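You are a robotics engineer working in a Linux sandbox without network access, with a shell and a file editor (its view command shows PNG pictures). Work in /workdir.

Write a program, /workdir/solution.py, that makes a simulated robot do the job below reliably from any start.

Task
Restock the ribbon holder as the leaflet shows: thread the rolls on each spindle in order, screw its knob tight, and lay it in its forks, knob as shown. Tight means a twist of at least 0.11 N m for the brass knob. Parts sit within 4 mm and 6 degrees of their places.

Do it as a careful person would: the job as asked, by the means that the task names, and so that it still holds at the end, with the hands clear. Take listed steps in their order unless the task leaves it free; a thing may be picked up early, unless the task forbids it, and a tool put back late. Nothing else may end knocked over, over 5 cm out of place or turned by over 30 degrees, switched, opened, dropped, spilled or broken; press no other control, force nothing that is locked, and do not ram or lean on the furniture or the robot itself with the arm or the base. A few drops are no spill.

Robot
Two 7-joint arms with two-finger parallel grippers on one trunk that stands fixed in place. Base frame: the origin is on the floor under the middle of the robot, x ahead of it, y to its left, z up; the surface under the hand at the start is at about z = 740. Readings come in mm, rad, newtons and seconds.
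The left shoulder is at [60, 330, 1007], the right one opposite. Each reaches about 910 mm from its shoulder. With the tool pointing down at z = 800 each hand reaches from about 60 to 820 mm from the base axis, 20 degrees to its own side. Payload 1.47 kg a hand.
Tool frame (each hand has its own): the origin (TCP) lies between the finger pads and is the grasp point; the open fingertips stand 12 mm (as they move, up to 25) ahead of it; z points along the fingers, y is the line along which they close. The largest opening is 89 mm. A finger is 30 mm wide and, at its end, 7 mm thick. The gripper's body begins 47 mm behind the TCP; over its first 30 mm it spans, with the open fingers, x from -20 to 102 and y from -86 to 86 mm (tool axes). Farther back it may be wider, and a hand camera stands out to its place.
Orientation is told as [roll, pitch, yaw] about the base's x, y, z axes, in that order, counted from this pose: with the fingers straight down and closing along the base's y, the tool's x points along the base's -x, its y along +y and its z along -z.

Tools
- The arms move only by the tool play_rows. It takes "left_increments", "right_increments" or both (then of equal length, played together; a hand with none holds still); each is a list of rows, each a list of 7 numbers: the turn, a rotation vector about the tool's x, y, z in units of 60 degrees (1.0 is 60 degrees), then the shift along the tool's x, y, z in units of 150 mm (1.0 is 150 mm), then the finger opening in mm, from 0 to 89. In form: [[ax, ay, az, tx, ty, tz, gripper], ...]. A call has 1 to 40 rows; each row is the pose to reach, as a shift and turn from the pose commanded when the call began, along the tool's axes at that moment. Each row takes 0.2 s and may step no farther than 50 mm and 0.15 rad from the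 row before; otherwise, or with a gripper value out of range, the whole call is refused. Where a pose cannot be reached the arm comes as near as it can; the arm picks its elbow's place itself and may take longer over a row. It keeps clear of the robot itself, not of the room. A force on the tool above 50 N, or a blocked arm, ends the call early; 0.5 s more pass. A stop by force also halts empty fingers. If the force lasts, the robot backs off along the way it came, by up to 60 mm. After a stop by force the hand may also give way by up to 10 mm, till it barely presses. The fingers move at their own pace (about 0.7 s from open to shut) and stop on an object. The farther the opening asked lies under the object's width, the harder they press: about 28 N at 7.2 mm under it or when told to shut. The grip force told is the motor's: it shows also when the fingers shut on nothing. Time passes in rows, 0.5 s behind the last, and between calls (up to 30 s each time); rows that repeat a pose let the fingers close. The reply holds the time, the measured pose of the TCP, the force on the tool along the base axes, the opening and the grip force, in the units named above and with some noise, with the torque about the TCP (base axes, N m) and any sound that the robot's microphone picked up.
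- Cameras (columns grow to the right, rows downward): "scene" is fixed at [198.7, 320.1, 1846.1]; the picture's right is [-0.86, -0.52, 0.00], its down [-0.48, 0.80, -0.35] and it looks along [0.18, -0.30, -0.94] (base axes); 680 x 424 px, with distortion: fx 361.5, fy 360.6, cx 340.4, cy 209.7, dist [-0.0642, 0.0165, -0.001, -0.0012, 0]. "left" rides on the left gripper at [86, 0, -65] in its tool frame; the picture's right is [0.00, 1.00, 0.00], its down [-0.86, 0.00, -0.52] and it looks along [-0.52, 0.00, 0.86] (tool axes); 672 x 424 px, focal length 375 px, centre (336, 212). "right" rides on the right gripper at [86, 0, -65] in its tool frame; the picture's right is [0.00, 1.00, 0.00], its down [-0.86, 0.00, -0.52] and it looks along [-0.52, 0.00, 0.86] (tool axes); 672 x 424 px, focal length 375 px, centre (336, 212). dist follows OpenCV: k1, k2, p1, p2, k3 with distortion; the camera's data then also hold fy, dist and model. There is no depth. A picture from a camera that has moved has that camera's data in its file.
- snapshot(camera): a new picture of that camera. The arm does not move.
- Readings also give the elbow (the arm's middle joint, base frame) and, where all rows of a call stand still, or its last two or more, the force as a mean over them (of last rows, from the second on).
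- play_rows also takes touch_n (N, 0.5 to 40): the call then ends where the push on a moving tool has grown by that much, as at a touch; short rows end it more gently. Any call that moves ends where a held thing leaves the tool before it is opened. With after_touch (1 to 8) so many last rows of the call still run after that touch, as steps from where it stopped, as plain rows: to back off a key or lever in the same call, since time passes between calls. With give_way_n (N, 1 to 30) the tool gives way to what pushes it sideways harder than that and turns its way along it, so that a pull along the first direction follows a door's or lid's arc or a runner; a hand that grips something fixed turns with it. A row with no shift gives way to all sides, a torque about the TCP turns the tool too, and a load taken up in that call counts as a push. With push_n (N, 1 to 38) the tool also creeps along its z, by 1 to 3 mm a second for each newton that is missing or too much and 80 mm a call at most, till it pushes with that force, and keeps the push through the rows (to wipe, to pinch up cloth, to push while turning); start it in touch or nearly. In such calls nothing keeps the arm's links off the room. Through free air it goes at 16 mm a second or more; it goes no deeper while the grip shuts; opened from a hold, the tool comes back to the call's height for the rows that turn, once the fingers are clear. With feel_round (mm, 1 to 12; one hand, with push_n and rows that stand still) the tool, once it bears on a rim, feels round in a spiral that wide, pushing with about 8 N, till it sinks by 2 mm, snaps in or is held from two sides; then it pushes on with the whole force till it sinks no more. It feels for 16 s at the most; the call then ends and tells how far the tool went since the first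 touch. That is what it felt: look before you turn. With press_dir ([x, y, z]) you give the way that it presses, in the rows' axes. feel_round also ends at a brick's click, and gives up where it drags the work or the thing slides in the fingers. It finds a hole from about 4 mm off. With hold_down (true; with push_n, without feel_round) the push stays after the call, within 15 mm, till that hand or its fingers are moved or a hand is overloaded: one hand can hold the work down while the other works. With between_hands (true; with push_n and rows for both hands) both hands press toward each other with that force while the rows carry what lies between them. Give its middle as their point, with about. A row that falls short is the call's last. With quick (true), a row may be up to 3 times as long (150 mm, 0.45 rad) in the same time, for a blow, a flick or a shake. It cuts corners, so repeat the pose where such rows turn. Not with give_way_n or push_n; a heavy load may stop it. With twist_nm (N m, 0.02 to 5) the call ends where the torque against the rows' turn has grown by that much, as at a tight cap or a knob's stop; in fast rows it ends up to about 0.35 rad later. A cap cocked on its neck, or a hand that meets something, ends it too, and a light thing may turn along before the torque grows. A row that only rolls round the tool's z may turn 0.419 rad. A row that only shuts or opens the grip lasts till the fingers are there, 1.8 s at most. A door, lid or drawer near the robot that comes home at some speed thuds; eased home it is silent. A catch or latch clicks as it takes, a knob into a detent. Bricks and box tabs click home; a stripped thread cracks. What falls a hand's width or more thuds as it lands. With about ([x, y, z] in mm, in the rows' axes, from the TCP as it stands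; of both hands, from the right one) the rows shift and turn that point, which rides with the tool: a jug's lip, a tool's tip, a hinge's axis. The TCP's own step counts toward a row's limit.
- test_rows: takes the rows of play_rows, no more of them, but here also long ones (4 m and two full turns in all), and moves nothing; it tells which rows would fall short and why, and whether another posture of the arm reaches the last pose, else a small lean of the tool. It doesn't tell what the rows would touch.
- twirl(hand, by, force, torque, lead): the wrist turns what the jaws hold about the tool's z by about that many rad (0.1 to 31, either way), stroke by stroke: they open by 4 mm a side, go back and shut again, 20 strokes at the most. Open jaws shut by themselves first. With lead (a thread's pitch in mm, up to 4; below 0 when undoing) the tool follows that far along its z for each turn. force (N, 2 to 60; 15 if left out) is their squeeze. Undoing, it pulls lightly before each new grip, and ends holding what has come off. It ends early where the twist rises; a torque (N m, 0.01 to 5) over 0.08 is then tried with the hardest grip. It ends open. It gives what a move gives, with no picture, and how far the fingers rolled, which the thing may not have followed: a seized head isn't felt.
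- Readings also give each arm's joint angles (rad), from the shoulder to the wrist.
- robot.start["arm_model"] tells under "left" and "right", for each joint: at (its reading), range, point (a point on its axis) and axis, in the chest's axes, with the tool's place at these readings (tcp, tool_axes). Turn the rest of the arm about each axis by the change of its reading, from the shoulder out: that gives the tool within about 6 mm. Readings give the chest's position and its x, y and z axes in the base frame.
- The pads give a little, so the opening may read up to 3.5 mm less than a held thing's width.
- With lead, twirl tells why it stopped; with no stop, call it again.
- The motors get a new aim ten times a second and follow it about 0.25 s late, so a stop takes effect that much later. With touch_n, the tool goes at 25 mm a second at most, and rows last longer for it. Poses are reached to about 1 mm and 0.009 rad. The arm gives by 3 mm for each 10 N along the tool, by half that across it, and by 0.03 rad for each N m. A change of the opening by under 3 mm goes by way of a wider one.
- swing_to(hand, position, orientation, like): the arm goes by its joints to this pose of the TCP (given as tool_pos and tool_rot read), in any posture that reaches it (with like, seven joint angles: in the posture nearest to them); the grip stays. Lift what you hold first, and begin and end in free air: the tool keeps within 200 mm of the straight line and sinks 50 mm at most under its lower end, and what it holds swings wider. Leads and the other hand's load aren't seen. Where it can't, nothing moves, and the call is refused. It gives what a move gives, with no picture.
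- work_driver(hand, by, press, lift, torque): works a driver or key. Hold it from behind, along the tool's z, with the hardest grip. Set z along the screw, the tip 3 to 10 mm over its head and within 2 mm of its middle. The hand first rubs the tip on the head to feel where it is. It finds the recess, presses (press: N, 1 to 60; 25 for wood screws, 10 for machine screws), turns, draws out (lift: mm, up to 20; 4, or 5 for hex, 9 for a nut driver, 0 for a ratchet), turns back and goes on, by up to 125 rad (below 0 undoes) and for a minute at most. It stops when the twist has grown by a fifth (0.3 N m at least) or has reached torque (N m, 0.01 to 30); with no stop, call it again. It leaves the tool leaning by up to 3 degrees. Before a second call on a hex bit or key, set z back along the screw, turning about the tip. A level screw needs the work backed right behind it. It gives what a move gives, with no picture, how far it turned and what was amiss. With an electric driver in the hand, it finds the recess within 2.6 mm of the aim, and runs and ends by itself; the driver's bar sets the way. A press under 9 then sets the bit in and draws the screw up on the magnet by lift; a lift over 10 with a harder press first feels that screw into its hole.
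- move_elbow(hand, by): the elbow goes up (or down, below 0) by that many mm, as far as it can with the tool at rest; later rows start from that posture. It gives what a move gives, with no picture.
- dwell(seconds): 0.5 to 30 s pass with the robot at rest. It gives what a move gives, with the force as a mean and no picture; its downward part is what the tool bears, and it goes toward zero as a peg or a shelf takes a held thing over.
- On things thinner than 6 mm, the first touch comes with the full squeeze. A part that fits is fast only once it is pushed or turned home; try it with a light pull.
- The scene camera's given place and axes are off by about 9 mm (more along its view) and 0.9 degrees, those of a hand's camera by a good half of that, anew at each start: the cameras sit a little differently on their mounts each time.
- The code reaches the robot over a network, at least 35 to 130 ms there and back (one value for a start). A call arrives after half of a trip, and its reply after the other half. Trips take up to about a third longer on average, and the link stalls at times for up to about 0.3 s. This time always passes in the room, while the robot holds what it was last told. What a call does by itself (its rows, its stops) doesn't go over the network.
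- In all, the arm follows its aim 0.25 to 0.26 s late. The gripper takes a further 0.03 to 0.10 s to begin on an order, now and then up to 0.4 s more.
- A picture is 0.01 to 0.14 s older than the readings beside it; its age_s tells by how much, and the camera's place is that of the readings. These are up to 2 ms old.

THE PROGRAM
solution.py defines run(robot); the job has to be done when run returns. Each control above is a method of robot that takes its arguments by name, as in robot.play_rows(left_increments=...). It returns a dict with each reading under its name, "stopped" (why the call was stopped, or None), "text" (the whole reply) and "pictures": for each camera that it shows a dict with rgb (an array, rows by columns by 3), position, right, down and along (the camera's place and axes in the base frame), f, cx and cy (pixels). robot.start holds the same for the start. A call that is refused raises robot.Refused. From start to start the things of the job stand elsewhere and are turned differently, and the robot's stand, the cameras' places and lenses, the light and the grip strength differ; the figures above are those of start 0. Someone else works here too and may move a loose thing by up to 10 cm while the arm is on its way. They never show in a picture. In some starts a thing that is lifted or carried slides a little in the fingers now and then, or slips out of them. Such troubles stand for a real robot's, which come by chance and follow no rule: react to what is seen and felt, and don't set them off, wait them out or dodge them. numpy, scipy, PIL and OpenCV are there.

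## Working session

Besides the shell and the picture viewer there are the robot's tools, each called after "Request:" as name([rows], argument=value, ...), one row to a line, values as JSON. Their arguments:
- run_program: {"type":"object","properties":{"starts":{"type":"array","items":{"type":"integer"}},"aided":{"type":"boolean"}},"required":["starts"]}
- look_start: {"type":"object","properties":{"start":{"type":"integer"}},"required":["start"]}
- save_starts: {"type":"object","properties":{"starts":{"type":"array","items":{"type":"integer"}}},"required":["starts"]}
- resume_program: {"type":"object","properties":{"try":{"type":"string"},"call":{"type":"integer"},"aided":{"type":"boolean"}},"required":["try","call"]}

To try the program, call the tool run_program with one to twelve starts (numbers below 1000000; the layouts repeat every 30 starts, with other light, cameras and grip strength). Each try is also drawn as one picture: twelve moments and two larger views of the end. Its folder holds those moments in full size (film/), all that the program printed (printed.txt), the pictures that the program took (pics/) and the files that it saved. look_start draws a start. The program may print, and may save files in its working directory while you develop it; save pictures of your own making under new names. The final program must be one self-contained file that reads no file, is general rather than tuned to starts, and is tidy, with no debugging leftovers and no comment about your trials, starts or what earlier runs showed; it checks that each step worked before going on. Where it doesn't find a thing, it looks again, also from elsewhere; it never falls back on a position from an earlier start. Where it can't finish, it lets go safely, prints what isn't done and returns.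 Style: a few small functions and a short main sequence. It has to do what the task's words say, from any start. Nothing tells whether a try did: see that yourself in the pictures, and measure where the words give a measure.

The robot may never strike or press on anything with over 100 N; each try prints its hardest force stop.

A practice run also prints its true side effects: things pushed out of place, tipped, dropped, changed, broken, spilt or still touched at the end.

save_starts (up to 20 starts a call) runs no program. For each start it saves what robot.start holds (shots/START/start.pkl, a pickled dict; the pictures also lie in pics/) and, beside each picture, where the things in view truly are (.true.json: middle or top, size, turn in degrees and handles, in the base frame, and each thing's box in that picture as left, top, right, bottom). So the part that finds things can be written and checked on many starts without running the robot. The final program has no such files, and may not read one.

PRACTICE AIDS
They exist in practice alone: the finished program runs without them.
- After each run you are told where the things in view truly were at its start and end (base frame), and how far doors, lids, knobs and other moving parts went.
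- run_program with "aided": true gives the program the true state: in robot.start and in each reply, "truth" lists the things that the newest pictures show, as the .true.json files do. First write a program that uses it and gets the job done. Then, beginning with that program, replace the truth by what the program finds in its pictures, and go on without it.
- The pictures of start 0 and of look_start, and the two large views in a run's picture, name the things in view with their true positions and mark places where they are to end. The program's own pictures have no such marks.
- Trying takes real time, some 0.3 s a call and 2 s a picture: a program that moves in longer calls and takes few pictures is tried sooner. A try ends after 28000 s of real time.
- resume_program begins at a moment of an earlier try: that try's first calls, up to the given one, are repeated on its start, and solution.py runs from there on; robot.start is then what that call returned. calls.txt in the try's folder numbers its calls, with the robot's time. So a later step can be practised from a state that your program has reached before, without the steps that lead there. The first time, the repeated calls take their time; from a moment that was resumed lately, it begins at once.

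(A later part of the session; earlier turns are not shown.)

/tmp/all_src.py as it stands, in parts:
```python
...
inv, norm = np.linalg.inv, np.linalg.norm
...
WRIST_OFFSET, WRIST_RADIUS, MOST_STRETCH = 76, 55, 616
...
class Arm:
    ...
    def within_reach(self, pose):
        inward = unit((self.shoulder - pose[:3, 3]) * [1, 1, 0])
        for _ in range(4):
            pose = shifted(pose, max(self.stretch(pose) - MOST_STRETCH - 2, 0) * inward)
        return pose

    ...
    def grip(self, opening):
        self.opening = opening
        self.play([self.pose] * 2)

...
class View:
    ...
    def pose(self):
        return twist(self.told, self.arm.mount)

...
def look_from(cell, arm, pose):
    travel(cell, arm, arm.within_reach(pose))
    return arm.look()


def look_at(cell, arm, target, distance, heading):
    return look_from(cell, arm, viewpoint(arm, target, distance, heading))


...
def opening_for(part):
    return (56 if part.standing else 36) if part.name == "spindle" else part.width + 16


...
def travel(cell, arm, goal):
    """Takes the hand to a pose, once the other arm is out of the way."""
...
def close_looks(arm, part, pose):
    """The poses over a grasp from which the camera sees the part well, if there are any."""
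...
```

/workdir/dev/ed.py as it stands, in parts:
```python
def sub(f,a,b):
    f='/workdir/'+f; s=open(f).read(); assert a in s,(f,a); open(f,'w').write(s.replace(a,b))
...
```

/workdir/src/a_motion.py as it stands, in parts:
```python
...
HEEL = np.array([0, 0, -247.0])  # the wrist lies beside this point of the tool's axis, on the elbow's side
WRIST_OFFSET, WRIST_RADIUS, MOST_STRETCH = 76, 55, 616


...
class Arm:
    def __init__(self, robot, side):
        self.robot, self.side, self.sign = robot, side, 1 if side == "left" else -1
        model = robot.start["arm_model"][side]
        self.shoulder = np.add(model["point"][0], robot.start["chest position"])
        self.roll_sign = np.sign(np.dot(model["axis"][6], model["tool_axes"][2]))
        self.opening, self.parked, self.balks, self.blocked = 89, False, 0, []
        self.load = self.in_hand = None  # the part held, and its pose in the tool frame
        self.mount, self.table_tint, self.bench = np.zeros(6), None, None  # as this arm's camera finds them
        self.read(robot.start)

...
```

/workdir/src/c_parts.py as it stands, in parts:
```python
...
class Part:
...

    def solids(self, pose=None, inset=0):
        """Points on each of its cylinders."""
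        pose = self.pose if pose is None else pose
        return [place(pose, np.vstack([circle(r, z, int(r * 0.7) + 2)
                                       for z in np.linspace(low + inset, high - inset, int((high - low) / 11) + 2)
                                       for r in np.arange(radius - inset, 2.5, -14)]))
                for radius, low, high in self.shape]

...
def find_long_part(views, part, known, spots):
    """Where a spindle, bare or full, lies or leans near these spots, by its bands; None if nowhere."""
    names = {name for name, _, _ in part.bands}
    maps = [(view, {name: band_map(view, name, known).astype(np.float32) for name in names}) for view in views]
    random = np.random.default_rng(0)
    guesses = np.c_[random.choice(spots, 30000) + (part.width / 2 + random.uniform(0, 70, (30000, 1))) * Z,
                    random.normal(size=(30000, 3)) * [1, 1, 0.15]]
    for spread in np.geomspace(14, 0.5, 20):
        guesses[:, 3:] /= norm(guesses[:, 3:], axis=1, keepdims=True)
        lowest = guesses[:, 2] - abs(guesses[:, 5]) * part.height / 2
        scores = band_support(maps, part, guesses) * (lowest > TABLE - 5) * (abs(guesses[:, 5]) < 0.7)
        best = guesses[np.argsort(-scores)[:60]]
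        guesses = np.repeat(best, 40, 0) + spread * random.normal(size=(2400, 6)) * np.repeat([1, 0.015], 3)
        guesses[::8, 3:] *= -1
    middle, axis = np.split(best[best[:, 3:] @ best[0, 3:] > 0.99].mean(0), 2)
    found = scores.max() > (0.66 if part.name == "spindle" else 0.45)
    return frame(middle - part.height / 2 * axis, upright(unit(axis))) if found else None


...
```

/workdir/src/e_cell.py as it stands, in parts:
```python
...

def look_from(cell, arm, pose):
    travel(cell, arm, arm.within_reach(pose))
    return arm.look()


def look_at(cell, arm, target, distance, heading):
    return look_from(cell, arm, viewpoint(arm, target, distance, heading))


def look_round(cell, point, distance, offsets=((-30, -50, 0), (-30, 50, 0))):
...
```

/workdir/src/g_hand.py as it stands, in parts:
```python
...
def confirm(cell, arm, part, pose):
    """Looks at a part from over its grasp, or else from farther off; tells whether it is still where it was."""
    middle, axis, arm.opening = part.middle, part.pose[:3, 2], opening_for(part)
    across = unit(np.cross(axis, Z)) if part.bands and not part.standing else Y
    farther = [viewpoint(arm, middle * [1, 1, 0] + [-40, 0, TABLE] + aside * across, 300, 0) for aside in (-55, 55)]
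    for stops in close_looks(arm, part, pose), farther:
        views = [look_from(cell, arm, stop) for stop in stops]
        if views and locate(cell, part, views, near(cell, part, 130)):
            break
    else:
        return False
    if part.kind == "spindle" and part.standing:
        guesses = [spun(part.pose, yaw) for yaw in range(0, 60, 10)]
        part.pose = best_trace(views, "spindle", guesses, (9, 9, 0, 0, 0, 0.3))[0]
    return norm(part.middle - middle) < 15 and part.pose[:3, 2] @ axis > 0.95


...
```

```bash
cd /workdir; cat src/f_*.py src/h_*.py
```

```text
# ---------------------------------------------------------------- planning

CLEAR_Z = 985  # at this height the fingers pass over a standing spindle
# For each kind of part: the height on it of the fingers' lowest corner, how far the fingertips reach
# past its axis, and the tilts of the hand, best first, with which it can be put in place.
GRIPS = {"roll": (3, 12, (35, 45, 25, 55, 70, 85)), "knob": (18, 8, (0,)), "spindle": (120, 6, (0, 12)),
         "assembly": (83, 16, (80, 90, 72))}
# For a part that has fallen or stands badly: the tilts with which it is set upright, those with which it is
# turned round as it lies, and how far the grip may be moved along a long part and back from it.
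UPRIGHT_TILTS = (35, 0, 50, 20, 65, 80, 90)
TURNING_TILTS = (-120, -110, -90, 90, 75, -75, 105, 60, -60, 120)
NUDGES = {"spindle": [(0, 0), (-40, 2), (-80, 2)], "assembly": [(along, 8) for along in (0, -20, 20, -40, 40)]}


def grip_pose(part, tilt):
    """The tool's pose in the frame of the part that it holds."""
    low, past, _ = GRIPS[part.kind]
    axes, sine = tool(0, tilt), np.sin(np.radians(tilt))
    z = low + 15 * abs(sine) if abs(tilt) <= 90 or part.kind in NUDGES else part.height - 2 - 15 * abs(sine)
    return frame([past * sine, 0, z] - axes[:, 2] * finger_reach(part.width), axes)


def opening_for(part):
    return (56 if part.standing else 36) if part.name == "spindle" else part.width + 16


def clearance(pose, boxes, obstacles):
    local = (obstacles - pose[:3, 3]) @ pose[:3, :3]
    local = local[np.all((local > boxes.min((0, 1)) - 30) & (local < boxes.max((0, 1)) + 30), 1), None]
    outside = np.maximum(np.maximum(boxes[:, 0] - local, local - boxes[:, 1]), 0)
    return norm(outside, axis=-1).min(initial=30)


def room_at(arm, pose, boxes, obstacles):
    """The least distance from hand or wrist to an obstacle."""
    tall = obstacles[obstacles[:, 2] > arm.wrists(pose)[:, 2].min() - WRIST_RADIUS - 30, None]
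    return min(clearance(pose, boxes, obstacles), norm(tall - arm.wrists(pose), axis=-1).min(initial=99) - WRIST_RADIUS)


def cost(arm, pose, lift, boxes, obstacles):
    """How awkward it is to bring the hand down from this lift to a pose; infinite if it can't be done."""
    stretches = [arm.stretch(shifted(pose, z * Z)) for z in (0, lift)]
    _, bearing, _, _, _, roll = arm.polar(pose)
    if max(stretches) > MOST_STRETCH or min(stretches) < 260 or abs(roll) > 150:
        return np.inf
    room = min(room_at(arm, pose, boxes, points) for points in (obstacles, TRUNK))
    if room < 2 or place(pose, corners(boxes))[..., 2].min() < TABLE + 1:
        return np.inf
    swing = norm(difference(arm.pose, pose)[3:])
    blocked = sum(norm(difference(other, pose) * [1, 1, 1, 40, 40, 40]) < 20 for other in arm.blocked)
    return ((max(max(stretches) - 560, 0) / 35) ** 2 + (max(360 - min(stretches), 0) / 50) ** 2
            + (12 / room) ** 2 + (roll / 100) ** 4 + (max(-arm.sign * bearing, 0) / 52) ** 8
            + 0.1 * swing + 30 * blocked)


def best_spin(arm, part, pose, grip, lift, obstacles, step=10):
    """The cost and tool pose of the best way round to hold a part that has this pose."""
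    boxes = gripper_boxes(opening_for(part))
    options = [spun(pose, spin) @ grip for spin in range(0, 360, step)]
    return min(((cost(arm, option, lift, boxes, obstacles), option) for option in options), key=lambda pair: pair[0])


def open_grips(cell, part, start, tilts):
    """The grips with these tilts, nudged or not, by which a hand can get at a part that has this pose."""
    body, own, others = gripper_boxes(opening_for(part))[4:], np.vstack(part.solids(frame())), cell.obstacles(part)
    grips = [frame(along * Z) @ grip_pose(part, tilt) @ frame(-back * Z)
             for along, back in NUDGES.get(part.kind, [(0, 0)]) for tilt in tilts]
    return [grip for grip in grips if clearance(grip, body, own) > 3
            and any(best_spin(arm, part, start, grip, 25, others)[0] < np.inf for arm in cell.arms)]


def plan_grasp(cell, part, start, goal, grips=None):
    """The arm, grip and tool pose with which a part is best taken from a pose to a goal, or None."""
    here, there, plans = cell.obstacles(part), cell.obstacles(part, *goal.beside), []
    if grips is None:
        grips = [grip_pose(part, tilt) for tilt in GRIPS[part.kind][2]]
    for arm in cell.arms:
        for rank, grip in enumerate(grips):
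            pick, pose = best_spin(arm, part, start, grip, 25, here)
            put = best_spin(arm, part, cell.bench @ goal.pose, grip, goal.lift, there)[0] if pick < np.inf else np.inf
            if put < np.inf:
                plans.append((pick + put + 0.6 * rank + 1.2 * arm.parked + 3 * arm.balks, arm, grip, pose))
    return min(plans, key=lambda plan: plan[0])[1:] if plans else None


class Goal:
    """A part's pose in the bench frame, the lift from which it is lowered there, and the parts that it joins."""

    def __init__(self, pose, lift=25, beside=()):
        self.pose, self.lift, self.beside = pose, lift, beside


def free_places(cell, part, toward):
    """Goals on bare table, the nearest to a point first."""
    spots = filled((FRONT_EDGE + 55, -400, 0), (200, 400, 0), 50)[::2]
    obstacles = place(inv(cell.bench), cell.obstacles(part))[:, :2]
    free = [spot for spot in spots if norm(obstacles - spot[:2], axis=1).min() > 50]
    return [Goal(frame(spot)) for spot in sorted(free, key=lambda spot: norm(place(cell.bench, spot) - toward))]


def side_places(cell, part, toward):
    """Goals on bare table for a part on its side."""
    obstacles = place(inv(cell.bench), cell.obstacles(part))[:, None, :2]
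    for spot in free_places(cell, part, toward)[::2]:
        for yaw in 0, 90, -90, 180, 45, -45:
            pose = shifted(spun(spot.pose, yaw) @ part.rests()[1], 7 * Z)
            axis = place(pose, np.outer(np.linspace(0, part.height, 7), Z))[:, :2]
            if norm(obstacles - axis, axis=-1).min() > 40 and axis[:, 0].min() > FRONT_EDGE + 20:
                yield Goal(pose)


def plan_upright(cell, part, start, spots):
    """A grasp by which a part is set upright at one of these spots, with that spot; None if there is none."""
    grips = open_grips(cell, part, start, UPRIGHT_TILTS)
    for spot in spots if grips else []:
        plan = plan_grasp(cell, part, start, spot, grips)
        if plan:
            return *plan, spot
    return None


def plan_fetch(cell, part, goal):
    """A grasp that leads to the goal, or else one that leads to a better place on the table, with that place:
    upright if that can be done, else on its side. None if there is no such grasp."""
    direct = plan_grasp(cell, part, part.pose, goal)
    if direct:
        return *direct, None
    middle = [400, cell.bench[1, 3] / 2, TABLE]
    spots = [spot for spot in free_places(cell, part, middle)[:20]
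             if plan_grasp(cell, part, cell.bench @ spot.pose, goal)]
    upright_plan = plan_upright(cell, part, part.pose, spots)
    if upright_plan:
        return upright_plan
    grips = [] if part.standing else open_grips(cell, part, part.pose, TURNING_TILTS)
    for aside in side_places(cell, part, middle) if grips else []:
        plan = plan_grasp(cell, part, part.pose, aside, grips)
        if plan and plan_upright(cell, part, shifted(cell.bench @ aside.pose, -7 * Z), spots):
            return *plan, aside
    return None


def plan_direct(cell, part, start, goal):
    """The arm and grip for a part that isn't set down on the way."""
    plan = plan_grasp(cell, part, start, goal)
    if not plan and part.kind == "assembly":
        plan = plan_grasp(cell, part, start, goal, open_grips(cell, part, start, TURNING_TILTS[2:]))
    if not plan:
        raise Unfinished(f"no hand can get at the {part.name}")
    return plan[:2]


def travel(cell, arm, goal):
    """Takes the hand to a pose, once the other arm is out of the way."""
    for other in cell.arms:
        if other is not arm and not other.parked:
            steer(cell, other, frame([230, other.sign * 640, 1100], tool(other.sign * 50, 0)))
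            other.parked = True
    arm.parked = False
    steer(cell, arm, goal)


def steer(cell, arm, goal):
    if arm.askew and not arm.load and norm((goal - arm.pose)[:3, 3]) > 130:
        straighten(cell, arm)
    if not fly(cell, arm, goal):
        arm.balks += 1
        straighten(cell, arm)
        raise Mishap(f"the {arm.side} hand did not get where it was sent")


def straighten(cell, arm):
    """Raises the hand into free air and swings the joints to their plain posture, with the elbow on top."""
    ready = arm.unpolar(400, -15 * arm.sign, 170, 0, 0, 0)
    fly(cell, arm, ready)
    if arm.pose[2, 3] > ready[2, 3] - 60:
        arm.swing(ready, [0.26, -0.3, 0, 1.6, 0, 1.7, 0])


def fly(cell, arm, goal):
    """Takes the hand up, over everything and down to a pose; tells whether it got there."""
    boxes, obstacles = gripper_boxes(max(arm.gap, 0 if arm.load else arm.opening)), cell.obstacles()
    if arm.load:
        boxes = np.r_[boxes, [(solid.min(0), solid.max(0)) for solid in arm.load.solids(arm.in_hand)]]
    routes = []
    for z in max(arm.pose[2, 3], goal[2, 3]) + np.arange(0, 270, 25):
        up, over = arm.within_reach(raised(arm.pose, z)), arm.within_reach(raised(goal, z))
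        across = [arm.within_reach(pose) for pose in arm.arc(up, over, 36)]
        rooms = np.clip([room_at(arm, pose, boxes, obstacles) for pose in across], 0.1, 24)
        routes.append((np.sum(24 / rooms - 1), up, across))
        if rooms.min() == 24:
            break
    _, up, across = min(routes, key=lambda route: route[0])
    poses = [arm.pose]
    for pose in [up, *across, goal, goal]:
        poses += line(poses[-1], pose)
    return arm.play(poses[1:]) and norm(difference(arm.pose, goal) * [1, 1, 1, 100, 100, 100]) < 12


# ---------------------------------------------------------------- the job

class Stack:
    """One spindle's share of the job: its rolls, its socket and its forks, and the parts joined so far."""

    def __init__(self, names, socket_y, forks):
        self.names, self.socket, self.forks = list(names), np.array([0, socket_y, SOCKET_FLOOR]), np.array(forks)
        self.in_forks = Goal(frame(self.forks + FORKS_MIDDLE * Y, turn(X, 90)), 30)
        self.parts, self.whole, self.turned = [], None, 0

    def at(self, z):
        return frame(self.socket + z * Z)

    @property
    def top(self):
        return COLLAR + sum(part.height for part in self.parts if part.kind == "roll")

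    def add(self, cell, part, z):
        part.pose, part.lost, part.loose = cell.bench @ self.at(z), False, False
        self.parts.append(part)


def stands_in(cell, stack):
    """Whether two pictures show a spindle's stud upright over this socket."""
    tip = stack.socket + TIP * Z
    return all(stud_contrast(view, place(view.arm.bench, tip)) > 0.2 for view in look_round(cell, tip, 190))


def check_socket(cell, stack):
    """Notes a spindle that is seated already, in place of the one that the survey found least clearly,
    or one that has been knocked out."""
    standing = stands_in(cell, stack)
    if standing and not stack.parts:
        stack.add(cell, cell.loose("spindle")[-1], 0)
    elif stack.parts and not standing:
        spindle = stack.parts.pop()
        spindle.loose = spindle.lost = spindle.dropped = True


def has_roll(view, stack, name):
    """Whether a picture from above shows this roll on the parts joined so far."""
    face = place(view.arm.bench @ stack.at(stack.top + height(name)), circle(19, 0))
    return shows(view, face, name, stack.parts[-1].name)


def has_knob(cell, stack):
    """Whether two pictures show a knob on the stud."""
    head = stack.socket + np.vstack([circle(radius, SHOULDER + 30) for radius in (6, 10, 14)])
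    return all(shows(view, place(view.arm.bench, head), "knob", stack.names[-1])
               for view in look_round(cell, head[0], 220))


def insert_hex(arm, socket):
    """Feels for the socket's rim, dips one flat of the hex in, slides it to the wall, rights it and lowers it;
    tells whether it sank."""
    lead = max((socket[:3, :3] @ turn(Z, a) @ X for a in range(30, 390, 60)), key=lambda flat: flat @ arm.pose[:3, 1])
    rim = socket[:3, 3] + (BLOCK[1][2] - SOCKET_FLOOR) * Z

    def held(ahead, z, lean):
        tilt = turn(np.cross(Z, lead), lean)
        return frame(rim + lead * (20 + ahead) + z * Z - tilt @ lead * 20, tilt @ socket[:3, :3]) @ inv(arm.in_hand)

    arm.move(shifted(arm.pose, 12 * lead))
    arm.move(held(12, -4, 0), 2.5, touch_n=2)
    arm.in_hand = arm.in_hand @ frame((rim - place(arm.pose, arm.in_hand[:3, 3])) * Z)
    arm.play(line(arm.pose, held(12, 10, 0)) + line(held(12, 10, 0), held(-5, 8, 11), 10))
    arm.settle(held(-5, 8, 11), arm.in_hand[:3, 3], 1)
    arm.move(held(-5, -6, 11), 1.5, touch_n=2)
    z = (place(arm.pose @ arm.in_hand, socket[:3, :3].T @ lead * 20) - rim)[2]
    arm.play([held(ahead, z, 11) for ahead in np.linspace(-3.5, 2, 5)]
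             + [held(2, z, lean) for lean in np.linspace(11, 0, 9)] + [held(2, z - 1.5, 0), held(0, z - 2, 0)])
    arm.move(held(0, -15, 0), 2, touch_n=4)
    return (arm.pose @ arm.in_hand - socket)[2, 3] < 7


def seat_spindle(cell, stack):
    spindle, goal = cell.nearest("spindle", place(cell.bench, stack.socket)), Goal(stack.at(0), 42)
    if spindle.lost and stands_in(cell, stack):
        return stack.add(cell, spindle, 0)
    arm = fetch(cell, spindle, goal)
    pose = aim(cell, arm, goal, 60)
    travel(cell, arm, shifted(pose, goal.lift * Z))
    if not insert_hex(arm, pose @ arm.in_hand):
        arm.move(shifted(pose, goal.lift * Z), 10)
        raise Mishap("the hex head did not sink into its socket")
    release(arm, 95)
    if not stands_in(cell, stack):
        spindle.lost = spindle.dropped = True
        raise Mishap("the spindle does not stand in its socket")
    stack.add(cell, spindle, 0)


def slide_on(cell, arm, stack, goal):
    """Lowers the held roll along the spindle as far as the hand has room; tells whether it went on."""
    hover = shifted(aim(cell, arm, goal), goal.lift * Z)
    shaft, boxes = np.vstack(stack.parts[0].solids()), gripper_boxes(opening_for(arm.load))[4:]
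    depths = [d for d in np.linspace(0, goal.lift, 20) if clearance(shifted(hover, -d * Z), boxes, shaft) > 6]
    depth = max(depths, default=0)
    for offset in [np.zeros(3), *circle(2, 0, 4)]:
        arm.move(shifted(hover, offset))
        arm.settle(shifted(hover, offset), arm.in_hand[:3, 3], 0.8)
        arm.move(shifted(hover, offset - depth * Z), 5, touch_n=4)
        if place(inv(arm.bench @ stack.at(SHOULDER)) @ arm.pose, arm.in_hand[:3, 3])[2] < -8:
            return True
    arm.move(hover)
    return False


def thread_roll(cell, stack, name):
    roll, low = cell.loose(name)[0], max(stack.top + 1, TIP - 100)
    if roll.dropped and any(has_roll(view, stack, name) for view in look_round(cell, stack.socket + TIP * Z, 190)):
        return stack.add(cell, roll, stack.top)
    goal = Goal(stack.at(low), TIP + 10 - low, stack.parts)
    arm = fetch(cell, roll, goal)
    travel(cell, arm, shifted(aim(cell, arm, goal), goal.lift * Z))
    check_hold(arm, (9, 9, 3, 0, 0, 0))
    if not slide_on(cell, arm, stack, goal):
        raise Mishap(f"the {name} roll does not go on the spindle")
    release(arm, CLEAR_Z - arm.pose[2, 3])
    if not has_roll(arm.look(), stack, name):
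        roll.lost = roll.dropped = True
        raise Mishap(f"the {name} roll is not on the spindle")
    stack.add(cell, roll, stack.top)


def set_on_stud(arm, pose):
    """Feels for the stud's top with the knob's flange, then lowers the knob's hole on it; tells whether it sank."""
    def touch(offset):
        arm.move(shifted(arm.pose, max(pose[2, 3] + 8 - arm.pose[2, 3], 0) * Z))
        arm.move(shifted(pose, offset + 8 * Z))
        arm.settle(shifted(pose, offset + 8 * Z), arm.in_hand[:3, 3], 0.4)
        arm.move(shifted(arm.pose, -12 * Z), 1, touch_n=2.5)
        return arm.pose[2, 3]
    top = touch(8 * pose[:3, 1])
    return any(touch(offset) < top - 1.6 for offset in [np.zeros(3), *circle(1.5, 0, 6), *circle(3, 0, 8)])


def put_knob_on(cell, stack, knob):
    """Sets a knob on the stud; returns the arm that holds it there."""
    goal = Goal(stack.at(TIP - 3), 12, stack.parts)
    arm = fetch(cell, knob, goal)
    travel(cell, arm, arm.within_reach(shifted(aim(cell, arm, goal), 55 * Z)))
    check_hold(arm, FLAT)
    pose = aim(cell, arm, goal)
    if not set_on_stud(arm, pose):
        arm.move(shifted(pose, 20 * Z))
        raise Mishap("the knob does not go on the stud")
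    arm.load = None
    return arm


def reach_knob(cell, stack, knob):
    """Brings open fingers round a knob that is on the stud already; returns that arm."""
    goal = Goal(stack.at(SHOULDER + 3), 12, stack.parts)
    arm, grip = plan_direct(cell, knob, cell.bench @ goal.pose, goal)
    pose = best_spin(arm, knob, arm.bench @ goal.pose, grip, goal.lift, cell.obstacles(*stack.parts))[1]
    arm.opening, arm.in_hand = opening_for(knob), inv(grip)
    travel(cell, arm, approach(arm, knob, pose))
    if not arm.move(pose, 10, touch_n=4):
        raise Mishap("the fingers met something over the knob")
    arm.settle(pose)
    return arm


def screw_knob(cell, stack):
    knob = cell.nearest("knob", place(cell.bench, stack.socket + TIP * Z))
    arm = (reach_knob if knob.dropped and has_knob(cell, stack) else put_knob_on)(cell, stack, knob)
    for _ in range(4):
        reply = arm.robot.twirl(hand=arm.side, by=25, lead=1.25, torque=0.16)
        arm.read(reply)
        stack.turned += reply["fingers rolled"]
        if arm.stopped:
            break
    knob.pose, knob.dropped = arm.pose @ arm.in_hand, True
    tight = "torque asked for" in str(arm.stopped) and stack.turned > 25  # a cocked knob jams in its first turns
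    arm.grip(50)
    arm.move(arm.within_reach(shifted(arm.pose, 50 * Z)), 25)
    if not tight:
        raise Mishap("the knob did not come tight")
    stack.add(cell, knob, SHOULDER)
    stack.whole = Assembly(stack.parts[1:-1], cell.bench @ stack.at(0))
    cell.parts = [part for part in cell.parts if part not in stack.parts] + [stack.whole]


def lower_into_forks(arm, pose, lift):
    """Lowers the held spindle until it is borne; tells whether that is at the bottom of the forks."""
    for along in 0, 5, -5, 10, -10:
        hover = shifted(pose, lift * Z + along * (pose @ arm.in_hand)[:3, 2])
        arm.move(hover)
        arm.settle(hover, tolerance=0.8)
        arm.move(shifted(hover, -(lift + 10) * Z), 2, touch_n=6)
        if arm.pose[2, 3] < pose[2, 3] + 8:
            return True
    arm.move(hover)
    return False


def centre_in_forks(arm, whole):
    """Slides the held spindle until it bears on the knob's fork, lets go, and pushes it back to the middle
    by its last roll, which also packs the rolls against the collar."""
    axis = (arm.pose @ arm.in_hand)[:3, 2]
    if arm.move(shifted(arm.pose, 24 * axis), 2, touch_n=8):
        raise Mishap("the spindle does not bear on its fork")
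    release(arm, 0)
    pose = shifted(arm.pose, axis * ((place(whole.pose, (SHOULDER - 15) * Z) - arm.pose[:3, 3]) @ axis))
    if not arm.move(pose, 10, touch_n=4) or norm((arm.pose - pose)[:3, 3]) > 6:
        raise Mishap("the fingers did not get to the last roll")
    arm.settle(pose, tolerance=0.8)
    arm.grip(whole.width - 4)
    pose = shifted(arm.pose, -(whole.play + FORK_PLAY) * axis)
    arm.move(shifted(pose, 1.5 * axis), 1.5)
    arm.settle(pose, tolerance=0.6)
    arm.grip(whole.width + 14)


def lies_in_forks(cell, stack, slack):
    """Whether pictures show the full spindle at its place, within this slack along it; notes where it is."""
    views = look_round(cell, stack.forks, 300, (0 * X, -120 * X))
    wanted, whole = views[0].arm.bench @ stack.in_forks.pose, stack.whole
    if locate(cell, whole, views, near(cell, whole, 120)):
        ends = np.outer([COLLAR, SHOULDER], Z)
        off = place(whole.pose, ends) - place(wanted, ends)
        return np.all((off > [-7, -slack, -22]) & (off < [7, slack, 9]))
    return False


def lay_spindle(cell, stack):
    whole, goal = stack.whole, stack.in_forks
    if whole.lost and has_knob(cell, stack):
        whole.pose, whole.lost = cell.bench @ stack.at(0), False
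    if whole.lost:
        seek(cell, whole)
    arm, grip = plan_direct(cell, whole, whole.pose, goal)
    whole.pose = arm.bench @ inv(cell.bench) @ whole.pose
    take(cell, arm, whole, grip)
    if whole.standing:  # lifted by a roll, the spindle sinks until its knob bears on the rolls
        arm.in_hand = arm.in_hand @ frame(-whole.play * Z)
    travel(cell, arm, shifted(aim(cell, arm, goal, 5), goal.lift * Z))
    if 0 < place(arm.in_hand, SHOULDER * Z)[0] < 80:  # the knob is in the camera's view
        check_hold(arm, (2, 2, 9, 0, 0, 0))
    if not lower_into_forks(arm, aim(cell, arm, goal, 5), goal.lift):
        raise Mishap("the spindle does not sink into its forks")
    centre_in_forks(arm, whole)
    arm.move(arm.pose @ frame(-70 * Z), 25)
    if not lies_in_forks(cell, stack, 8):
        raise Mishap("the spindle does not lie in its forks")
    whole.loose = False


def check_forks(cell, stack):
    """Lays a spindle anew if it has been knocked from its place."""
    if not lies_in_forks(cell, stack, 3):
        stack.whole.loose = True
        lay_spindle(cell, stack)


def plan_stacks(cell):
    """The two stacks, each at the socket on the side where its rolls lie."""
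    narrow, wide = (np.mean([part.middle[1] for part in cell.parts if part.name in names and not part.lost])
                    for names in (NARROW, WIDE))
    side = SOCKET_Y if narrow > wide else -SOCKET_Y
    return [Stack(NARROW, side, FRONT_FORKS), Stack(WIDE, -side, BACK_FORKS)]


def restock(cell):
    achieve(cell, survey)
    stacks = plan_stacks(cell)
    for stack in stacks:
        achieve(cell, check_socket, stack)
    for part in cell.parts:
        if part.lost:
            achieve(cell, seek, part)
    for knob in cell.loose("knob"):
        if any(norm(knob.pose[:3, 3] - place(cell.bench, stack.socket)) < 90 for stack in stacks):
            achieve(cell, set_aside, knob, cell.bench[:3, 3])
    for stack in stacks:
        if not stack.parts:
            achieve(cell, seat_spindle, stack)
    for stack in stacks:
        achieve(cell, check_socket, stack)
        if not stack.parts:
            achieve(cell, seat_spindle, stack)
        for name in stack.names:
            achieve(cell, thread_roll, stack, name)
        achieve(cell, screw_knob, stack)
        achieve(cell, lay_spindle, stack)
    if stacks[1].whole.dropped:
        achieve(cell, check_forks, stacks[0])


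def run(robot):
    cell = Cell(robot)
    try:
        restock(cell)
    except Unfinished as reason:
        print(f"Stopped: {reason}. Not in place:", ", ".join(part.name for part in cell.parts if part.loose))
        let_go(cell)
```

```bash
cd /workdir; cat dev/f5.py dev/lib.py build.sh dev/mk_inject.sh dev/wrap.py; cat runs/036_start141/printed.txt; sed -n 60,100p runs/036_start141/calls.txt | cut -c1-150
```

```text
from f3 import *
import f3,lib
from multiprocessing import Pool
GS=list(groups())
def one(k):
    run,ns,old,cell,V,lying,known,T=GS[k]; t0=time.time()
    for t in T:
        if 'spindle' in t['name'] and t['tilt']<5:
            p=Part('spindle'); p.pose=frame(np.array(t['centre'])-p.height/2*Z); known+=p.solids()
    c=np.mean([v.hit(v.pose[:3,3]+v.pose[:3,2],740) for v in V],0)
    spots=cell.spots if len(ns)>3 else cell.spots[norm((cell.spots-c)[:,:2],axis=1)<(250 if len(ns)==3 else 130)]
    S=[]; f=lib.band_support
    def spy(*a): o=f(*a); S.append(o.max()); return o
    lib.band_support=spy
    P=find_long_part(V,Part('spindle'),known+cell.backdrop,spots); lib.band_support=f
    if P is None: return f'{run} {ns[0]} {len(ns)} {len(lying)} {S[-1]:.2f} None'
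    m,a=place(P,91.5*Z),P[:3,2]
    e=min([(norm(m-t['centre']),m-t['centre'],np.degrees(np.arccos(a[2]))-t['tilt']) for t in lying],key=lambda x:x[0],default=(0,place(inv(cell.bench),m),0))
    return f'{run} {ns[0]} {len(ns)} {len(lying)} {S[-1]:.2f} {e[1]} {e[2]:.0f} {a}'
if __name__=='__main__':
    print(*Pool(2).map(one,range(len(GS)),1),sep='\n')
import pickle,sys,glob,types,json,os,numpy as np,cv2,warnings
warnings.filterwarnings('ignore')
np.set_printoptions(suppress=True,linewidth=220,precision=1)
sys.path.insert(0,'/workdir/dev')
def source(): return ''.join(open(f).read() for f in sorted(glob.glob('/workdir/src/*.py')))
open('/tmp/all_src.py','w').write(source()); exec(compile(source(),'/tmp/all_src.py','exec'),globals())
from grid import grid as montage
def views_of(run):
    S=pickle.load(open(f'/workdir/runs/{run}/shots.pkl','rb')); arms={s:types.SimpleNamespace(side=s,mount=np.zeros(6)) for s in('left','right')}; V=[]
    for s in S:
        a=arms[s['cam']]; a.pose=s['pose']; a.gap=s['gap']; V.append(View(s['pic'],a)); V[-1].truth=s.get('truth')
    return V,arms
RUNS=sorted(os.path.basename(f) for f in glob.glob('/workdir/runs/016_*'))
NAMES='red orange yellow green blue purple white pink teal black gold brown'.split()
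def ordered(start):
    "all things in their true order (merge of partial lists)"
    L=[json.load(open(f'/workdir/shots/{start%30}/pics/000_{c}.true.json'))['things'] for c in ('scene','left','right')]
    for f in glob.glob(f'/workdir/runs/01[56]_start*/shots.pkl'):
        if int(f.split('start')[1].split('/')[0])%30==start%30:
            for s in pickle.load(open(f,'rb')):
                T=s['truth']
                if isinstance(T,dict): T=sum([v['things'] if isinstance(v,dict) else v for v in T.values() if isinstance(v,(list,dict))],[])
                L.append(T)
    return max(L,key=len)
def calibrated(run):
    V,arms=views_of(run)
    for s,m in pickle.load(open('/workdir/dev/cal.pkl','rb'))[run].items(): arms[s].mount=m
    return V,arms
def crop(v,c,mm=35,size=220,pts=(),img=None):
    uv=v.project(np.array(c,float)); r=mm*v.f/np.linalg.norm(v.pose[:3,3]-c); k=size/2/r
    if not(0<uv[0]<672 and 0<uv[1]<424): return None
    M=np.array([[k,0,size/2-k*uv[0]],[0,k,size/2-k*uv[1]]])
    im=cv2.warpAffine(np.nan_to_num(v.image[:,:,::-1] if img is None else img,nan=128).clip(0,255).astype(np.uint8),M,(size,size),flags=cv2.INTER_CUBIC)
    if im.ndim==2: im=cv2.cvtColor(im,cv2.COLOR_GRAY2BGR)
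    for P,col in pts:
        for q in v.project(P): cv2.circle(im,tuple(int(round(x)) for x in M@[*q,1]),1,col,-1)
    return im
def records(run):
    out=[]; f=open(glob.glob(f'/workdir/runs/{run}*/rec.pkl')[0],'rb')
    while True:
        try: name,kw,rep=pickle.load(f)
        except Exception: return out
        out.append((name,kw,rep))
def decoded(rep):
    rep=dict(rep)
    if rep.get('pictures'): rep['pictures']={c:{**p,'rgb':cv2.imdecode(p['rgb'],1)} for c,p in rep['pictures'].items()}
    return rep
class Rec:
    "views of a recorded run, calibrated by its own survey"
    def __init__(s,run):
        s.R=records(run); s.dir=os.path.dirname(glob.glob(f'/workdir/runs/{run}*/rec.pkl')[0]); s.cell=Cell(types.SimpleNamespace(start=s.R[0][2])); s.arms={a.side:a for a in s.cell.arms}
        s.log=open(s.dir+'/log.txt').read().split('\n'); s.who={int(l.split()[0]):l.split()[2] for l in s.log if ' snapshot ' in l}
        f=s.dir+'/cal.pkl'
        if not os.path.exists(f):
            V=[s.view(n) for n,w in s.who.items() if 'survey' in w][:11]; B=spot_bench(V[0]); c={}
            for k,a in s.arms.items():
                v=[x for x in V[1:] if x.arm is a]; calibrate(a,v,place(B,[80,0,0])[:2],(270,540)); a.bench=fit_bench(v,B)
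                c[k]=(a.mount,a.bench,np.nanmedian(tint(np.vstack([table_colours(x) for x in v])),0))
            pickle.dump(c,open(f,'wb'))
        for k,(m,b,t) in pickle.load(open(f,'rb')).items(): a=s.arms[k]; a.mount,a.bench,a.table_tint=m,b,t
    def view(s,n):
        cam=s.R[n][1]['camera']; a=s.arms[cam]
        a.read(next(r for _,_,r in s.R[n::-1] if cam+'_tool_pos' in r and 'stopped' in r and r.get(cam+'_tool_pos') is not None))
        rep=decoded(s.R[n][2]); v=View(rep['pictures'][cam],a); v.tool=a.pose; v.gap=a.gap; v.n=n; v.raw=rep['pictures'][cam]['rgb']
        T=rep.get('truth') or []
        if isinstance(T,dict): T=sum([x['things'] if isinstance(x,dict) else x for x in T.values() if isinstance(x,(list,dict))],[])
        v.truth=T; return v
    def views(s,pat): 
        import re
        return [s.view(n) for n,w in s.who.items() if re.search(pat,w)]
def label(im,t): cv2.putText(im,str(t),(3,14),0,.45,(0,0,0),3); cv2.putText(im,str(t),(3,14),0,.45,(0,255,255),1); return im
#!/bin/sh
cd /workdir; if [ "$1" = final ]; then cat src/*.py > solution.py; else cat src/*.py dev/wrap.py > solution.py; fi
python3 -m py_compile solution.py && (python3 -m pyflakes solution.py 2>/dev/null; true)
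#!/bin/sh
cd /workdir; (cat src/*.py dev/wrap.py; sed "s/@DROPS@/$2/; s/@MODE@/$1/" dev/inject.py) > solution.py; python3 -m py_compile solution.py


# ======== dev wrapper
import pickle, time, traceback, sys as _sys
class _Rec:
    def __init__(s, robot):
        s.r, s.start, s.n = robot, robot.start, 0
        s.f, s.log, s.t = open('rec.pkl', 'wb'), open('log.txt', 'w'), robot.start['t']
        s.save('start', {}, robot.start)
    def save(s, name, kw, rep):
        rep = dict(rep)
        if rep.get('pictures'): rep['pictures'] = {c: {**p, 'rgb': cv2.imencode('.png', p['rgb'])[1]} for c, p in rep['pictures'].items()}
        pickle.dump((name, kw, rep), s.f); s.f.flush()
    def say(s, *a): print(*a, file=s.log, flush=True)
    def __getattr__(s, name):
        if name == 'Refused': return s.r.Refused
        def call(**kw):
            s.n += 1
            if s.n > 900: raise RuntimeError('dev cap')
            who = '<'.join(f.name for f in traceback.extract_stack()[::-1] if f.name not in ('call', 'play', 'wrapped', 'achieve', '<genexpr>', '<listcomp>'))
            who = who.replace('<steer<travel', '').split('<restock')[0].split('<_run')[0].split('<run')[0]
            rep = getattr(s.r, name)(**kw); s.save(name, kw, rep); s.t = rep.get('t', s.t)
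            h = kw.get('hand') or ('left' if 'left_increments' in kw else 'right' if 'right_increments' in kw else None)
            if h: s.say(s.n, f"t{rep['t']:.0f}", h[0], who, len(kw.get(h + '_increments', [])), rep[h + '_tool_pos'], 'F', rep[h + '_force'], 'gap', rep[h + '_finger_gap'], 'q', np.round(rep[h + '_joint angles'], 1).tolist(), 'ez', int(rep[h + '_elbow'][2]), (rep['stopped'] or '')[:150], *[l[:200] for l in rep['text'].split('\n') if l and not l.startswith(('t:', 'left_', 'right_', 'chest', 'left joints', 'right joints', 'stopped'))])
            else: s.say(s.n, name, who)
            return rep
        return call
_run = run
def _spy(rec, name, show):
    f = globals()[name]
    def wrapped(*a, **k):
        out = f(*a, **k); msg = show(out, *a)
        if msg: rec.say('   ', name, msg)
        return out
    globals()[name] = wrapped
def _spies(rec):
    np.set_printoptions(suppress=True, precision=1, linewidth=200)
    _spy(rec, 'trace', lambda o, v, p, ol, f, sl, *a: None if _sys._getframe(2).f_code.co_name in ('find_rolls', '<genexpr>') else f"{(difference(p, o[0]) * [1, 1, 1, 57.3, 57.3, 57.3])} {o[1]:.2f} at {o[0][:3, 3]}")
    _spy(rec, 'stud_contrast', lambda o, *a: f"{o:.2f}")
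    _spy(rec, 'best_trace', lambda o, v, n, g, sl: f"{n} {(difference(g[0], o[0]) * [1, 1, 1, 57.3, 57.3, 57.3])} {o[1]:.2f} at {o[0][:3, 3]}")
    _spy(rec, 'shows', lambda o, v, p, n, m: f"{n} {m} {o}")
    _spy(rec, 'locate', lambda o, c, p, *a: f"{p.name} {o} {None if p.pose is None else (p.middle, p.pose[:3, 2])}")
    _spy(rec, 'plan_fetch', lambda o, c, p, g: 'none' if not o else f"{p.name} {o[0].side} tilt {np.degrees(np.arccos(-o[1][2, 2])):.0f} polar {o[0].polar(o[2])} stretch {o[0].stretch(o[2]):.0f} stopover {o[3] and o[3].pose[:2, 3]}")
def run(robot):
    rec = _Rec(robot); _spies(rec)
    plain = print
    globals()['print'] = lambda *a, **k: plain(*a, **k) if k else (plain(f'[{rec.n} t{rec.t:.0f}]', *a), rec.say('!!!', *a))
    try: _run(rec)
    except Exception: rec.say(traceback.format_exc()); plain(traceback.format_exc()[-500:])
    plain('end', rec.n, rec.t)
seat_spindle: the spindle slipped out of the fingers
seat_spindle: the spindle could not be picked up
seat_spindle: the spindle could not be picked up
seat_spindle: the spindle could not be picked up
seat_spindle: the spindle could not be picked up
Stopped: seat_spindle failed again and again. Not in place: red, orange, yellow, green, blue, purple, white, pink, teal, black, gold, brown, knob, knob, spindle
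60 138.5 s snapshot
61 140.4 s play_rows
62 140.5 s snapshot
63 142.5 s play_rows
64 146.7 s play_rows
65 147.7 s play_rows
66 149.2 s play_rows
67 149.3 s snapshot
68 150.9 s play_rows
69 153.1 s play_rows
70 154.5 s play_rows
71 158.5 s play_rows
72 158.5 s snapshot
73 160.5 s play_rows
74 160.6 s snapshot
75 162.7 s play_rows
76 162.8 s snapshot
77 165.2 s play_rows
78 165.2 s snapshot
79 168.0 s play_rows
80 168.1 s snapshot
81 175.9 s play_rows
82 176.0 s snapshot
83 178.2 s play_rows
84 178.2 s snapshot
85 180.9 s play_rows
86 181.0 s snapshot
87 183.2 s play_rows
88 183.2 s snapshot
89 185.8 s play_rows
90 185.9 s snapshot
91 190.2 s play_rows
92 190.3 s snapshot
93 193.9 s play_rows
94 194.0 s snapshot
95 197.2 s play_rows
96 197.3 s snapshot
97 201.6 s play_rows
98 201.7 s snapshot
99 204.7 s play_rows
100 206.6 s swing_to
```

```bash
cd /workdir/dev; cat ed.py; cat > e.py <<'EOF'
from ed import *
sub(C,'''    found = scores.max() > (0.66 if part.name == "spindle" else 0.45)
''','''    found = scores.max() > (0.66 if part.name == "spindle" and not part.lies_at(middle, axis) else 0.45)
''')
sub(C,'''    def solids(self, pose=None, inset=0):
''','''    def lies_at(self, middle, axis):
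        return self.pose is not None and norm(self.middle - middle) < 15 and self.pose[:3, 2] @ axis > 0.95

    def solids(self, pose=None, inset=0):
''')
sub(G,'''    middle, axis, arm.opening = part.middle, part.pose[:3, 2], opening_for(part)
''','''    middle, axis = part.middle, part.pose[:3, 2]
''')
sub(G,'''    for stops in close_looks(arm, part, pose), farther:
''','''    for stops, arm.opening in (close_looks(arm, part, pose), opening_for(part)), (farther, 89):
''')
sub(G,'''    return norm(part.middle - middle) < 15 and part.pose[:3, 2] @ axis > 0.95
''','''    return part.lies_at(middle, axis)
''')
sub(E,'''def look_at(cell, arm, target, distance, heading):
''','''def look_at(cell, arm, target, distance, heading):
    if not arm.load:
        arm.opening = 89  # open fingers hide the least
''')
EOF
python3 e.py; cd ..; diff -r src old/src_035; cat dev/inject.py; grep -n "look_at\|look_round" src/*.py
```

```text
def sub(f,a,b):
    f='/workdir/'+f; s=open(f).read(); assert a in s,(f,a); open(f,'w').write(s.replace(a,b))
def cut(f,a,b,new):
    f='/workdir/'+f; s=open(f).read(); i=s.index(a); j=s.index(b,i) if b else len(s); open(f,'w').write(s[:i]+new+s[j:])
A,B,C,D,E,F,G,H=['src/'+n+'.py' for n in 'a_motion b_vision c_parts d_bench e_cell f_plan g_hand h_job'.split()]
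W='dev/wrap.py'
diff -r src/c_parts.py old/src_035/c_parts.py
43,45d42
<     def lies_at(self, middle, axis):
<         return self.pose is not None and norm(self.middle - middle) < 15 and self.pose[:3, 2] @ axis > 0.95
< 
276c273
<     found = scores.max() > (0.66 if part.name == "spindle" and not part.lies_at(middle, axis) else 0.45)
---
>     found = scores.max() > (0.66 if part.name == "spindle" else 0.45)
diff -r src/e_cell.py old/src_035/e_cell.py
73,74d72
<     if not arm.load:
<         arm.opening = 89  # open fingers hide the least
diff -r src/g_hand.py old/src_035/g_hand.py
23c23
<     middle, axis = part.middle, part.pose[:3, 2]
---
>     middle, axis, arm.opening = part.middle, part.pose[:3, 2], opening_for(part)
26c26
<     for stops, arm.opening in (close_looks(arm, part, pose), opening_for(part)), (farther, 89):
---
>     for stops in close_looks(arm, part, pose), farther:
35c35
<     return part.lies_at(middle, axis)
---
>     return norm(part.middle - middle) < 15 and part.pose[:3, 2] @ axis > 0.95

# ======== dev fault injection
_DROPS = dict(@DROPS@)
_plain_play = Arm.play
def _play(self, poses, **o):
    if self.load and _DROPS.get(self.load.kind, 0) > 0 and _sys._getframe(1).f_code.co_name == 'fly' and len(poses) > 9 and _armed(self):
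        rng = np.random.default_rng(int(abs(self.pose[:3, 3]).sum() * 1000))
        k = int(rng.integers(4, len(poses) - 4))
        _DROPS[self.load.kind] -= 1; self.load.injected = True
        _plain_play(self, poses[:k])
        load, self.load, self.opening = self.load, None, self.load.width + 12
        _plain_play(self, poses[k:k + 2] + [poses[k + 1]])
        self.load, self.opening = load, 0
        return _plain_play(self, [self.pose] * 2)
    return _plain_play(self, poses, **o)
def _armed(arm):
    names = [f.name for f in traceback.extract_stack()]
    return 'put_down' not in names and not getattr(arm.load, 'injected', False)
Arm.play = _play
if '@MODE@' == 'knob':
    def _carry(cell, stack, knob):
        goal = Goal(stack.at(TIP - 3), 12, stack.parts)
        arm = fetch(cell, knob, goal)
        travel(cell, arm, arm.within_reach(shifted(aim(cell, arm, goal), 55 * Z)))
        check_hold(arm, FLAT)
        places = [g for g in free_places(cell, knob, place(cell.bench, [-60, -250 * arm.sign * -1, 0]))]
        put_down(cell, arm, next(g for g in places if best_spin(arm, knob, arm.bench @ g.pose, inv(arm.in_hand), 25, cell.obstacles())[0] < np.inf))
        knob.injected = False; print('carried')
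    def restock(cell):
        achieve(cell, survey)
        stacks = plan_stacks(cell)
        for k in range(6):
            knobs = cell.loose('knob')
            if not knobs: break
            knob = knobs[k % len(knobs)]
            try: achieve(cell, _carry, stacks[k % 2], knob)
            except Unfinished as e:
                print('FAILED', e); free_hands(cell); knob.loose = False
if '@MODE@' == 'spindle':
    def restock(cell):
        achieve(cell, survey)
        stacks = plan_stacks(cell)
        for stack in stacks:
            achieve(cell, check_socket, stack)
        for stack in stacks:
            if stack.parts: continue
            sp = cell.nearest("spindle", place(cell.bench, stack.socket))
            try: achieve(cell, seat_spindle, stack); print('seated')
            except Unfinished as e:
                print('FAILED', e); free_hands(cell); sp.loose = False
if '@MODE@' == 'plate':
    _rng = np.random.default_rng()
    def _drop(cell, part, goal, xs, up):
        arm = fetch(cell, part, goal)
        for _ in range(200):
            at = Goal(frame([_rng.uniform(*xs), _rng.uniform(-70, 70), up], turn(unit([*_rng.normal(size=2), 0]), _rng.uniform(10, 60))))
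            if best_spin(arm, part, arm.bench @ at.pose, inv(arm.in_hand), 25, cell.obstacles())[0] < 30: break
        travel(cell, arm, aim(cell, arm, at))
        arm.load = None; part.pose, part.lost, part.dropped = arm.pose @ arm.in_hand, True, True
        arm.grip(part.width + 16); arm.move(arm.within_reach(shifted(arm.pose, 120 * Z)), 25); print('dropped', part.name)
    def _carry(cell, stack, knob):
        goal = Goal(stack.at(TIP - 3), 12, stack.parts)
        arm = fetch(cell, knob, goal)
        travel(cell, arm, arm.within_reach(shifted(aim(cell, arm, goal), 55 * Z)))
        check_hold(arm, FLAT)
        places = [g for g in free_places(cell, knob, place(cell.bench, [-60, 250 * arm.sign, 0]))]
        put_down(cell, arm, next(g for g in places if best_spin(arm, knob, arm.bench @ g.pose, inv(arm.in_hand), 25, cell.obstacles())[0] < np.inf))
    def _try(cell, part, goal, xs, up, step, *a):
        try: achieve(cell, _drop, part, goal, xs, up); achieve(cell, step, *a); print('OK', part.name)
        except Unfinished as e: print('FAILED', e); free_hands(cell); part.loose = False
    def restock(cell):
        achieve(cell, survey)
        stacks = plan_stacks(cell)
        for stack in stacks: achieve(cell, check_socket, stack)
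        s = stacks[0]
        if not s.parts: _try(cell, cell.nearest("spindle", place(cell.bench, s.socket)), Goal(s.at(0), 42), (0, 160), 45, seat_spindle, s)
        if not s.parts: return
        for name in s.names[:2]:
            _try(cell, cell.loose(name)[0], Goal(s.at(83), 110, s.parts), (110, 190), 30, thread_roll, s, name)
        for knob in cell.loose('knob')[:1]:
            _try(cell, knob, Goal(s.at(TIP - 3), 12, s.parts), (110, 190), 25, _carry, s, knob)
src/e_cell.py:72:def look_at(cell, arm, target, distance, heading):
src/e_cell.py:78:def look_round(cell, point, distance, offsets=((-30, -50, 0), (-30, 50, 0))):
src/e_cell.py:81:    return [look_at(cell, arm, place(arm.bench, point) + offset, distance, 0) for offset in offsets]
src/e_cell.py:85:    return [look_at(cell, arm, place(bench, [x, arm.sign * y, 20]), distance, arm.sign * heading)
src/e_cell.py:93:    rough = spot_bench(look_at(cell, arm, np.array([600, 100 * arm.sign, TABLE + 10]), 560, 0))
src/e_cell.py:145:        views = [look_at(cell, arm, target + [x, y, 0], 380, 0) for x, y in ((-70, 0), (40, 90), (40, -90))]
src/h_job.py:28:    return all(stud_contrast(view, place(view.arm.bench, tip)) > 0.2 for view in look_round(cell, tip, 190))
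src/h_job.py:52:               for view in look_round(cell, head[0], 220))
src/h_job.py:113:    if roll.dropped and any(has_roll(view, stack, name) for view in look_round(cell, stack.socket + TIP * Z, 190)):
src/h_job.py:220:    views = look_round(cell, stack.forks, 300, (0 * X, -120 * X))
```

```bash
cd /workdir/dev; cat > e.py <<'EOF'
from ed import *
sub(G,'''    middle, axis = part.middle, part.pose[:3, 2]
''','''    middle, axis, arm.opening = part.middle, part.pose[:3, 2], opening_for(part)
''')
sub(G,'''    for stops, arm.opening in (close_looks(arm, part, pose), opening_for(part)), (farther, 89):
        views = [look_from(cell, arm, stop) for stop in stops]
''','''    for stops in close_looks(arm, part, pose), farther:
        views = [look_from(cell, arm, stop, wide=stops is farther) for stop in stops]
''')
sub(E,'''def look_at(cell, arm, target, distance, heading):
    if not arm.load:
        arm.opening = 89  # open fingers hide the least
''','''def look_at(cell, arm, target, distance, heading):
''')
sub(E,'''def look_from(cell, arm, pose):
    travel(cell, arm, arm.within_reach(pose))
''','''def look_from(cell, arm, pose, wide=True):
    """A picture from a pose; for a wide one, empty fingers open out of the way."""
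    travel(cell, arm, arm.within_reach(pose))
    if wide and not arm.load and arm.opening < OPEN:
        arm.grip(OPEN)
''')
sub(A,'''WRIST_OFFSET, WRIST_RADIUS, MOST_STRETCH = 76, 55, 616
''','''WRIST_OFFSET, WRIST_RADIUS, MOST_STRETCH, OPEN = 76, 55, 616, 89
''')
sub(A,'''self.blocked = 89, False''','''self.blocked = OPEN, False''')
EOF
python3 e.py; cd ..; ./build.sh; grep -n "89" src/*.py | grep -v "0\.89"
```

```text
src/a_motion.py:96:WRIST_OFFSET, WRIST_RADIUS, MOST_STRETCH, OPEN = 76, 55, 616, 89
```

Request:
run_program(starts=[141])

```text
start 141: the program ran to its end; ended at 1192 s after 464 calls; force stops 0; side effects: none; picture: runs/037_start141/film.png
truly, at the start (base frame, mm): silver spindle middle [464.0, 282.0, 831.0], turned -165.0 degrees; narrow ribbon roll middle [416.0, 509.0, 750.0], turned 114.0 degrees; narrow ribbon roll middle [558.0, 379.0, 750.0], turned -4.0 degrees; narrow ribbon roll middle [369.0, 366.0, 750.0], turned -38.0 degrees; narrow ribbon roll middle [727.0, 534.0, 750.0], turned 13.0 degrees; narrow ribbon roll middle [634.0, 462.0, 750.0], turned 56.0 degrees; narrow ribbon roll middle [670.0, 267.0, 750.0], turned -154.0 degrees; narrow ribbon roll middle [485.0, 643.0, 750.0], turned 55.0 degrees; silver spindle middle [385.0, 140.0, 831.0], turned 162.0 degrees; wide ribbon roll middle [692.0, -229.0, 754.0], turned 161.0 degrees; wide ribbon roll middle [537.0, -219.0, 754.0], turned -113.0 degrees; wide ribbon roll middle [708.0, -118.0, 754.0], turned -126.0 degrees; wide ribbon roll middle [410.0, -222.0, 754.0], turned 179.0 degrees; wide ribbon roll middle [583.0, -99.0, 754.0], turned 41.0 degrees; brass knob middle [337.0, -93.0, 756.0], turned -34.0 degrees; brass knob middle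 [388.0, -25.0, 756.0], turned -87.0 degrees
truly, at the end (base frame, mm): silver spindle middle [659.0, 130.0, 838.0], turned 180.0 degrees; narrow ribbon roll middle [579.0, 182.0, 796.0], turned 0.0 degrees; narrow ribbon roll middle [579.0, 162.0, 796.0], turned 0.0 degrees; narrow ribbon roll middle [579.0, 142.0, 796.0], turned 0.0 degrees; narrow ribbon roll middle [579.0, 123.0, 796.0], turned 0.0 degrees; narrow ribbon roll middle [579.0, 103.0, 796.0], turned 0.0 degrees; narrow ribbon roll middle [579.0, 84.0, 796.0], turned 180.0 degrees; narrow ribbon roll middle [579.0, 64.0, 796.0], turned 0.0 degrees; silver spindle middle [579.0, 128.0, 798.0], turned 180.0 degrees; wide ribbon roll middle [659.0, 179.0, 836.0], turned -1.0 degrees; wide ribbon roll middle [659.0, 151.0, 836.0], turned 180.0 degrees; wide ribbon roll middle [659.0, 123.0, 836.0], turned 180.0 degrees; wide ribbon roll middle [659.0, 95.0, 836.0], turned 0.0 degrees; wide ribbon roll middle [659.0, 67.0, 836.0], turned 0.0 degrees; brass knob middle [659.0, 32.0, 838.0], turned 180.0 degrees; brass knob middle [579.0, 31.0, 798.0], turned 0.0 degrees
[70 t153] seat_spindle: the spindle slipped out of the fingers
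[133 t272] thread_roll: the fingers did not close on the red
[243 t491] thread_roll: the white slipped out of the fingers
end 464 1192.0
```

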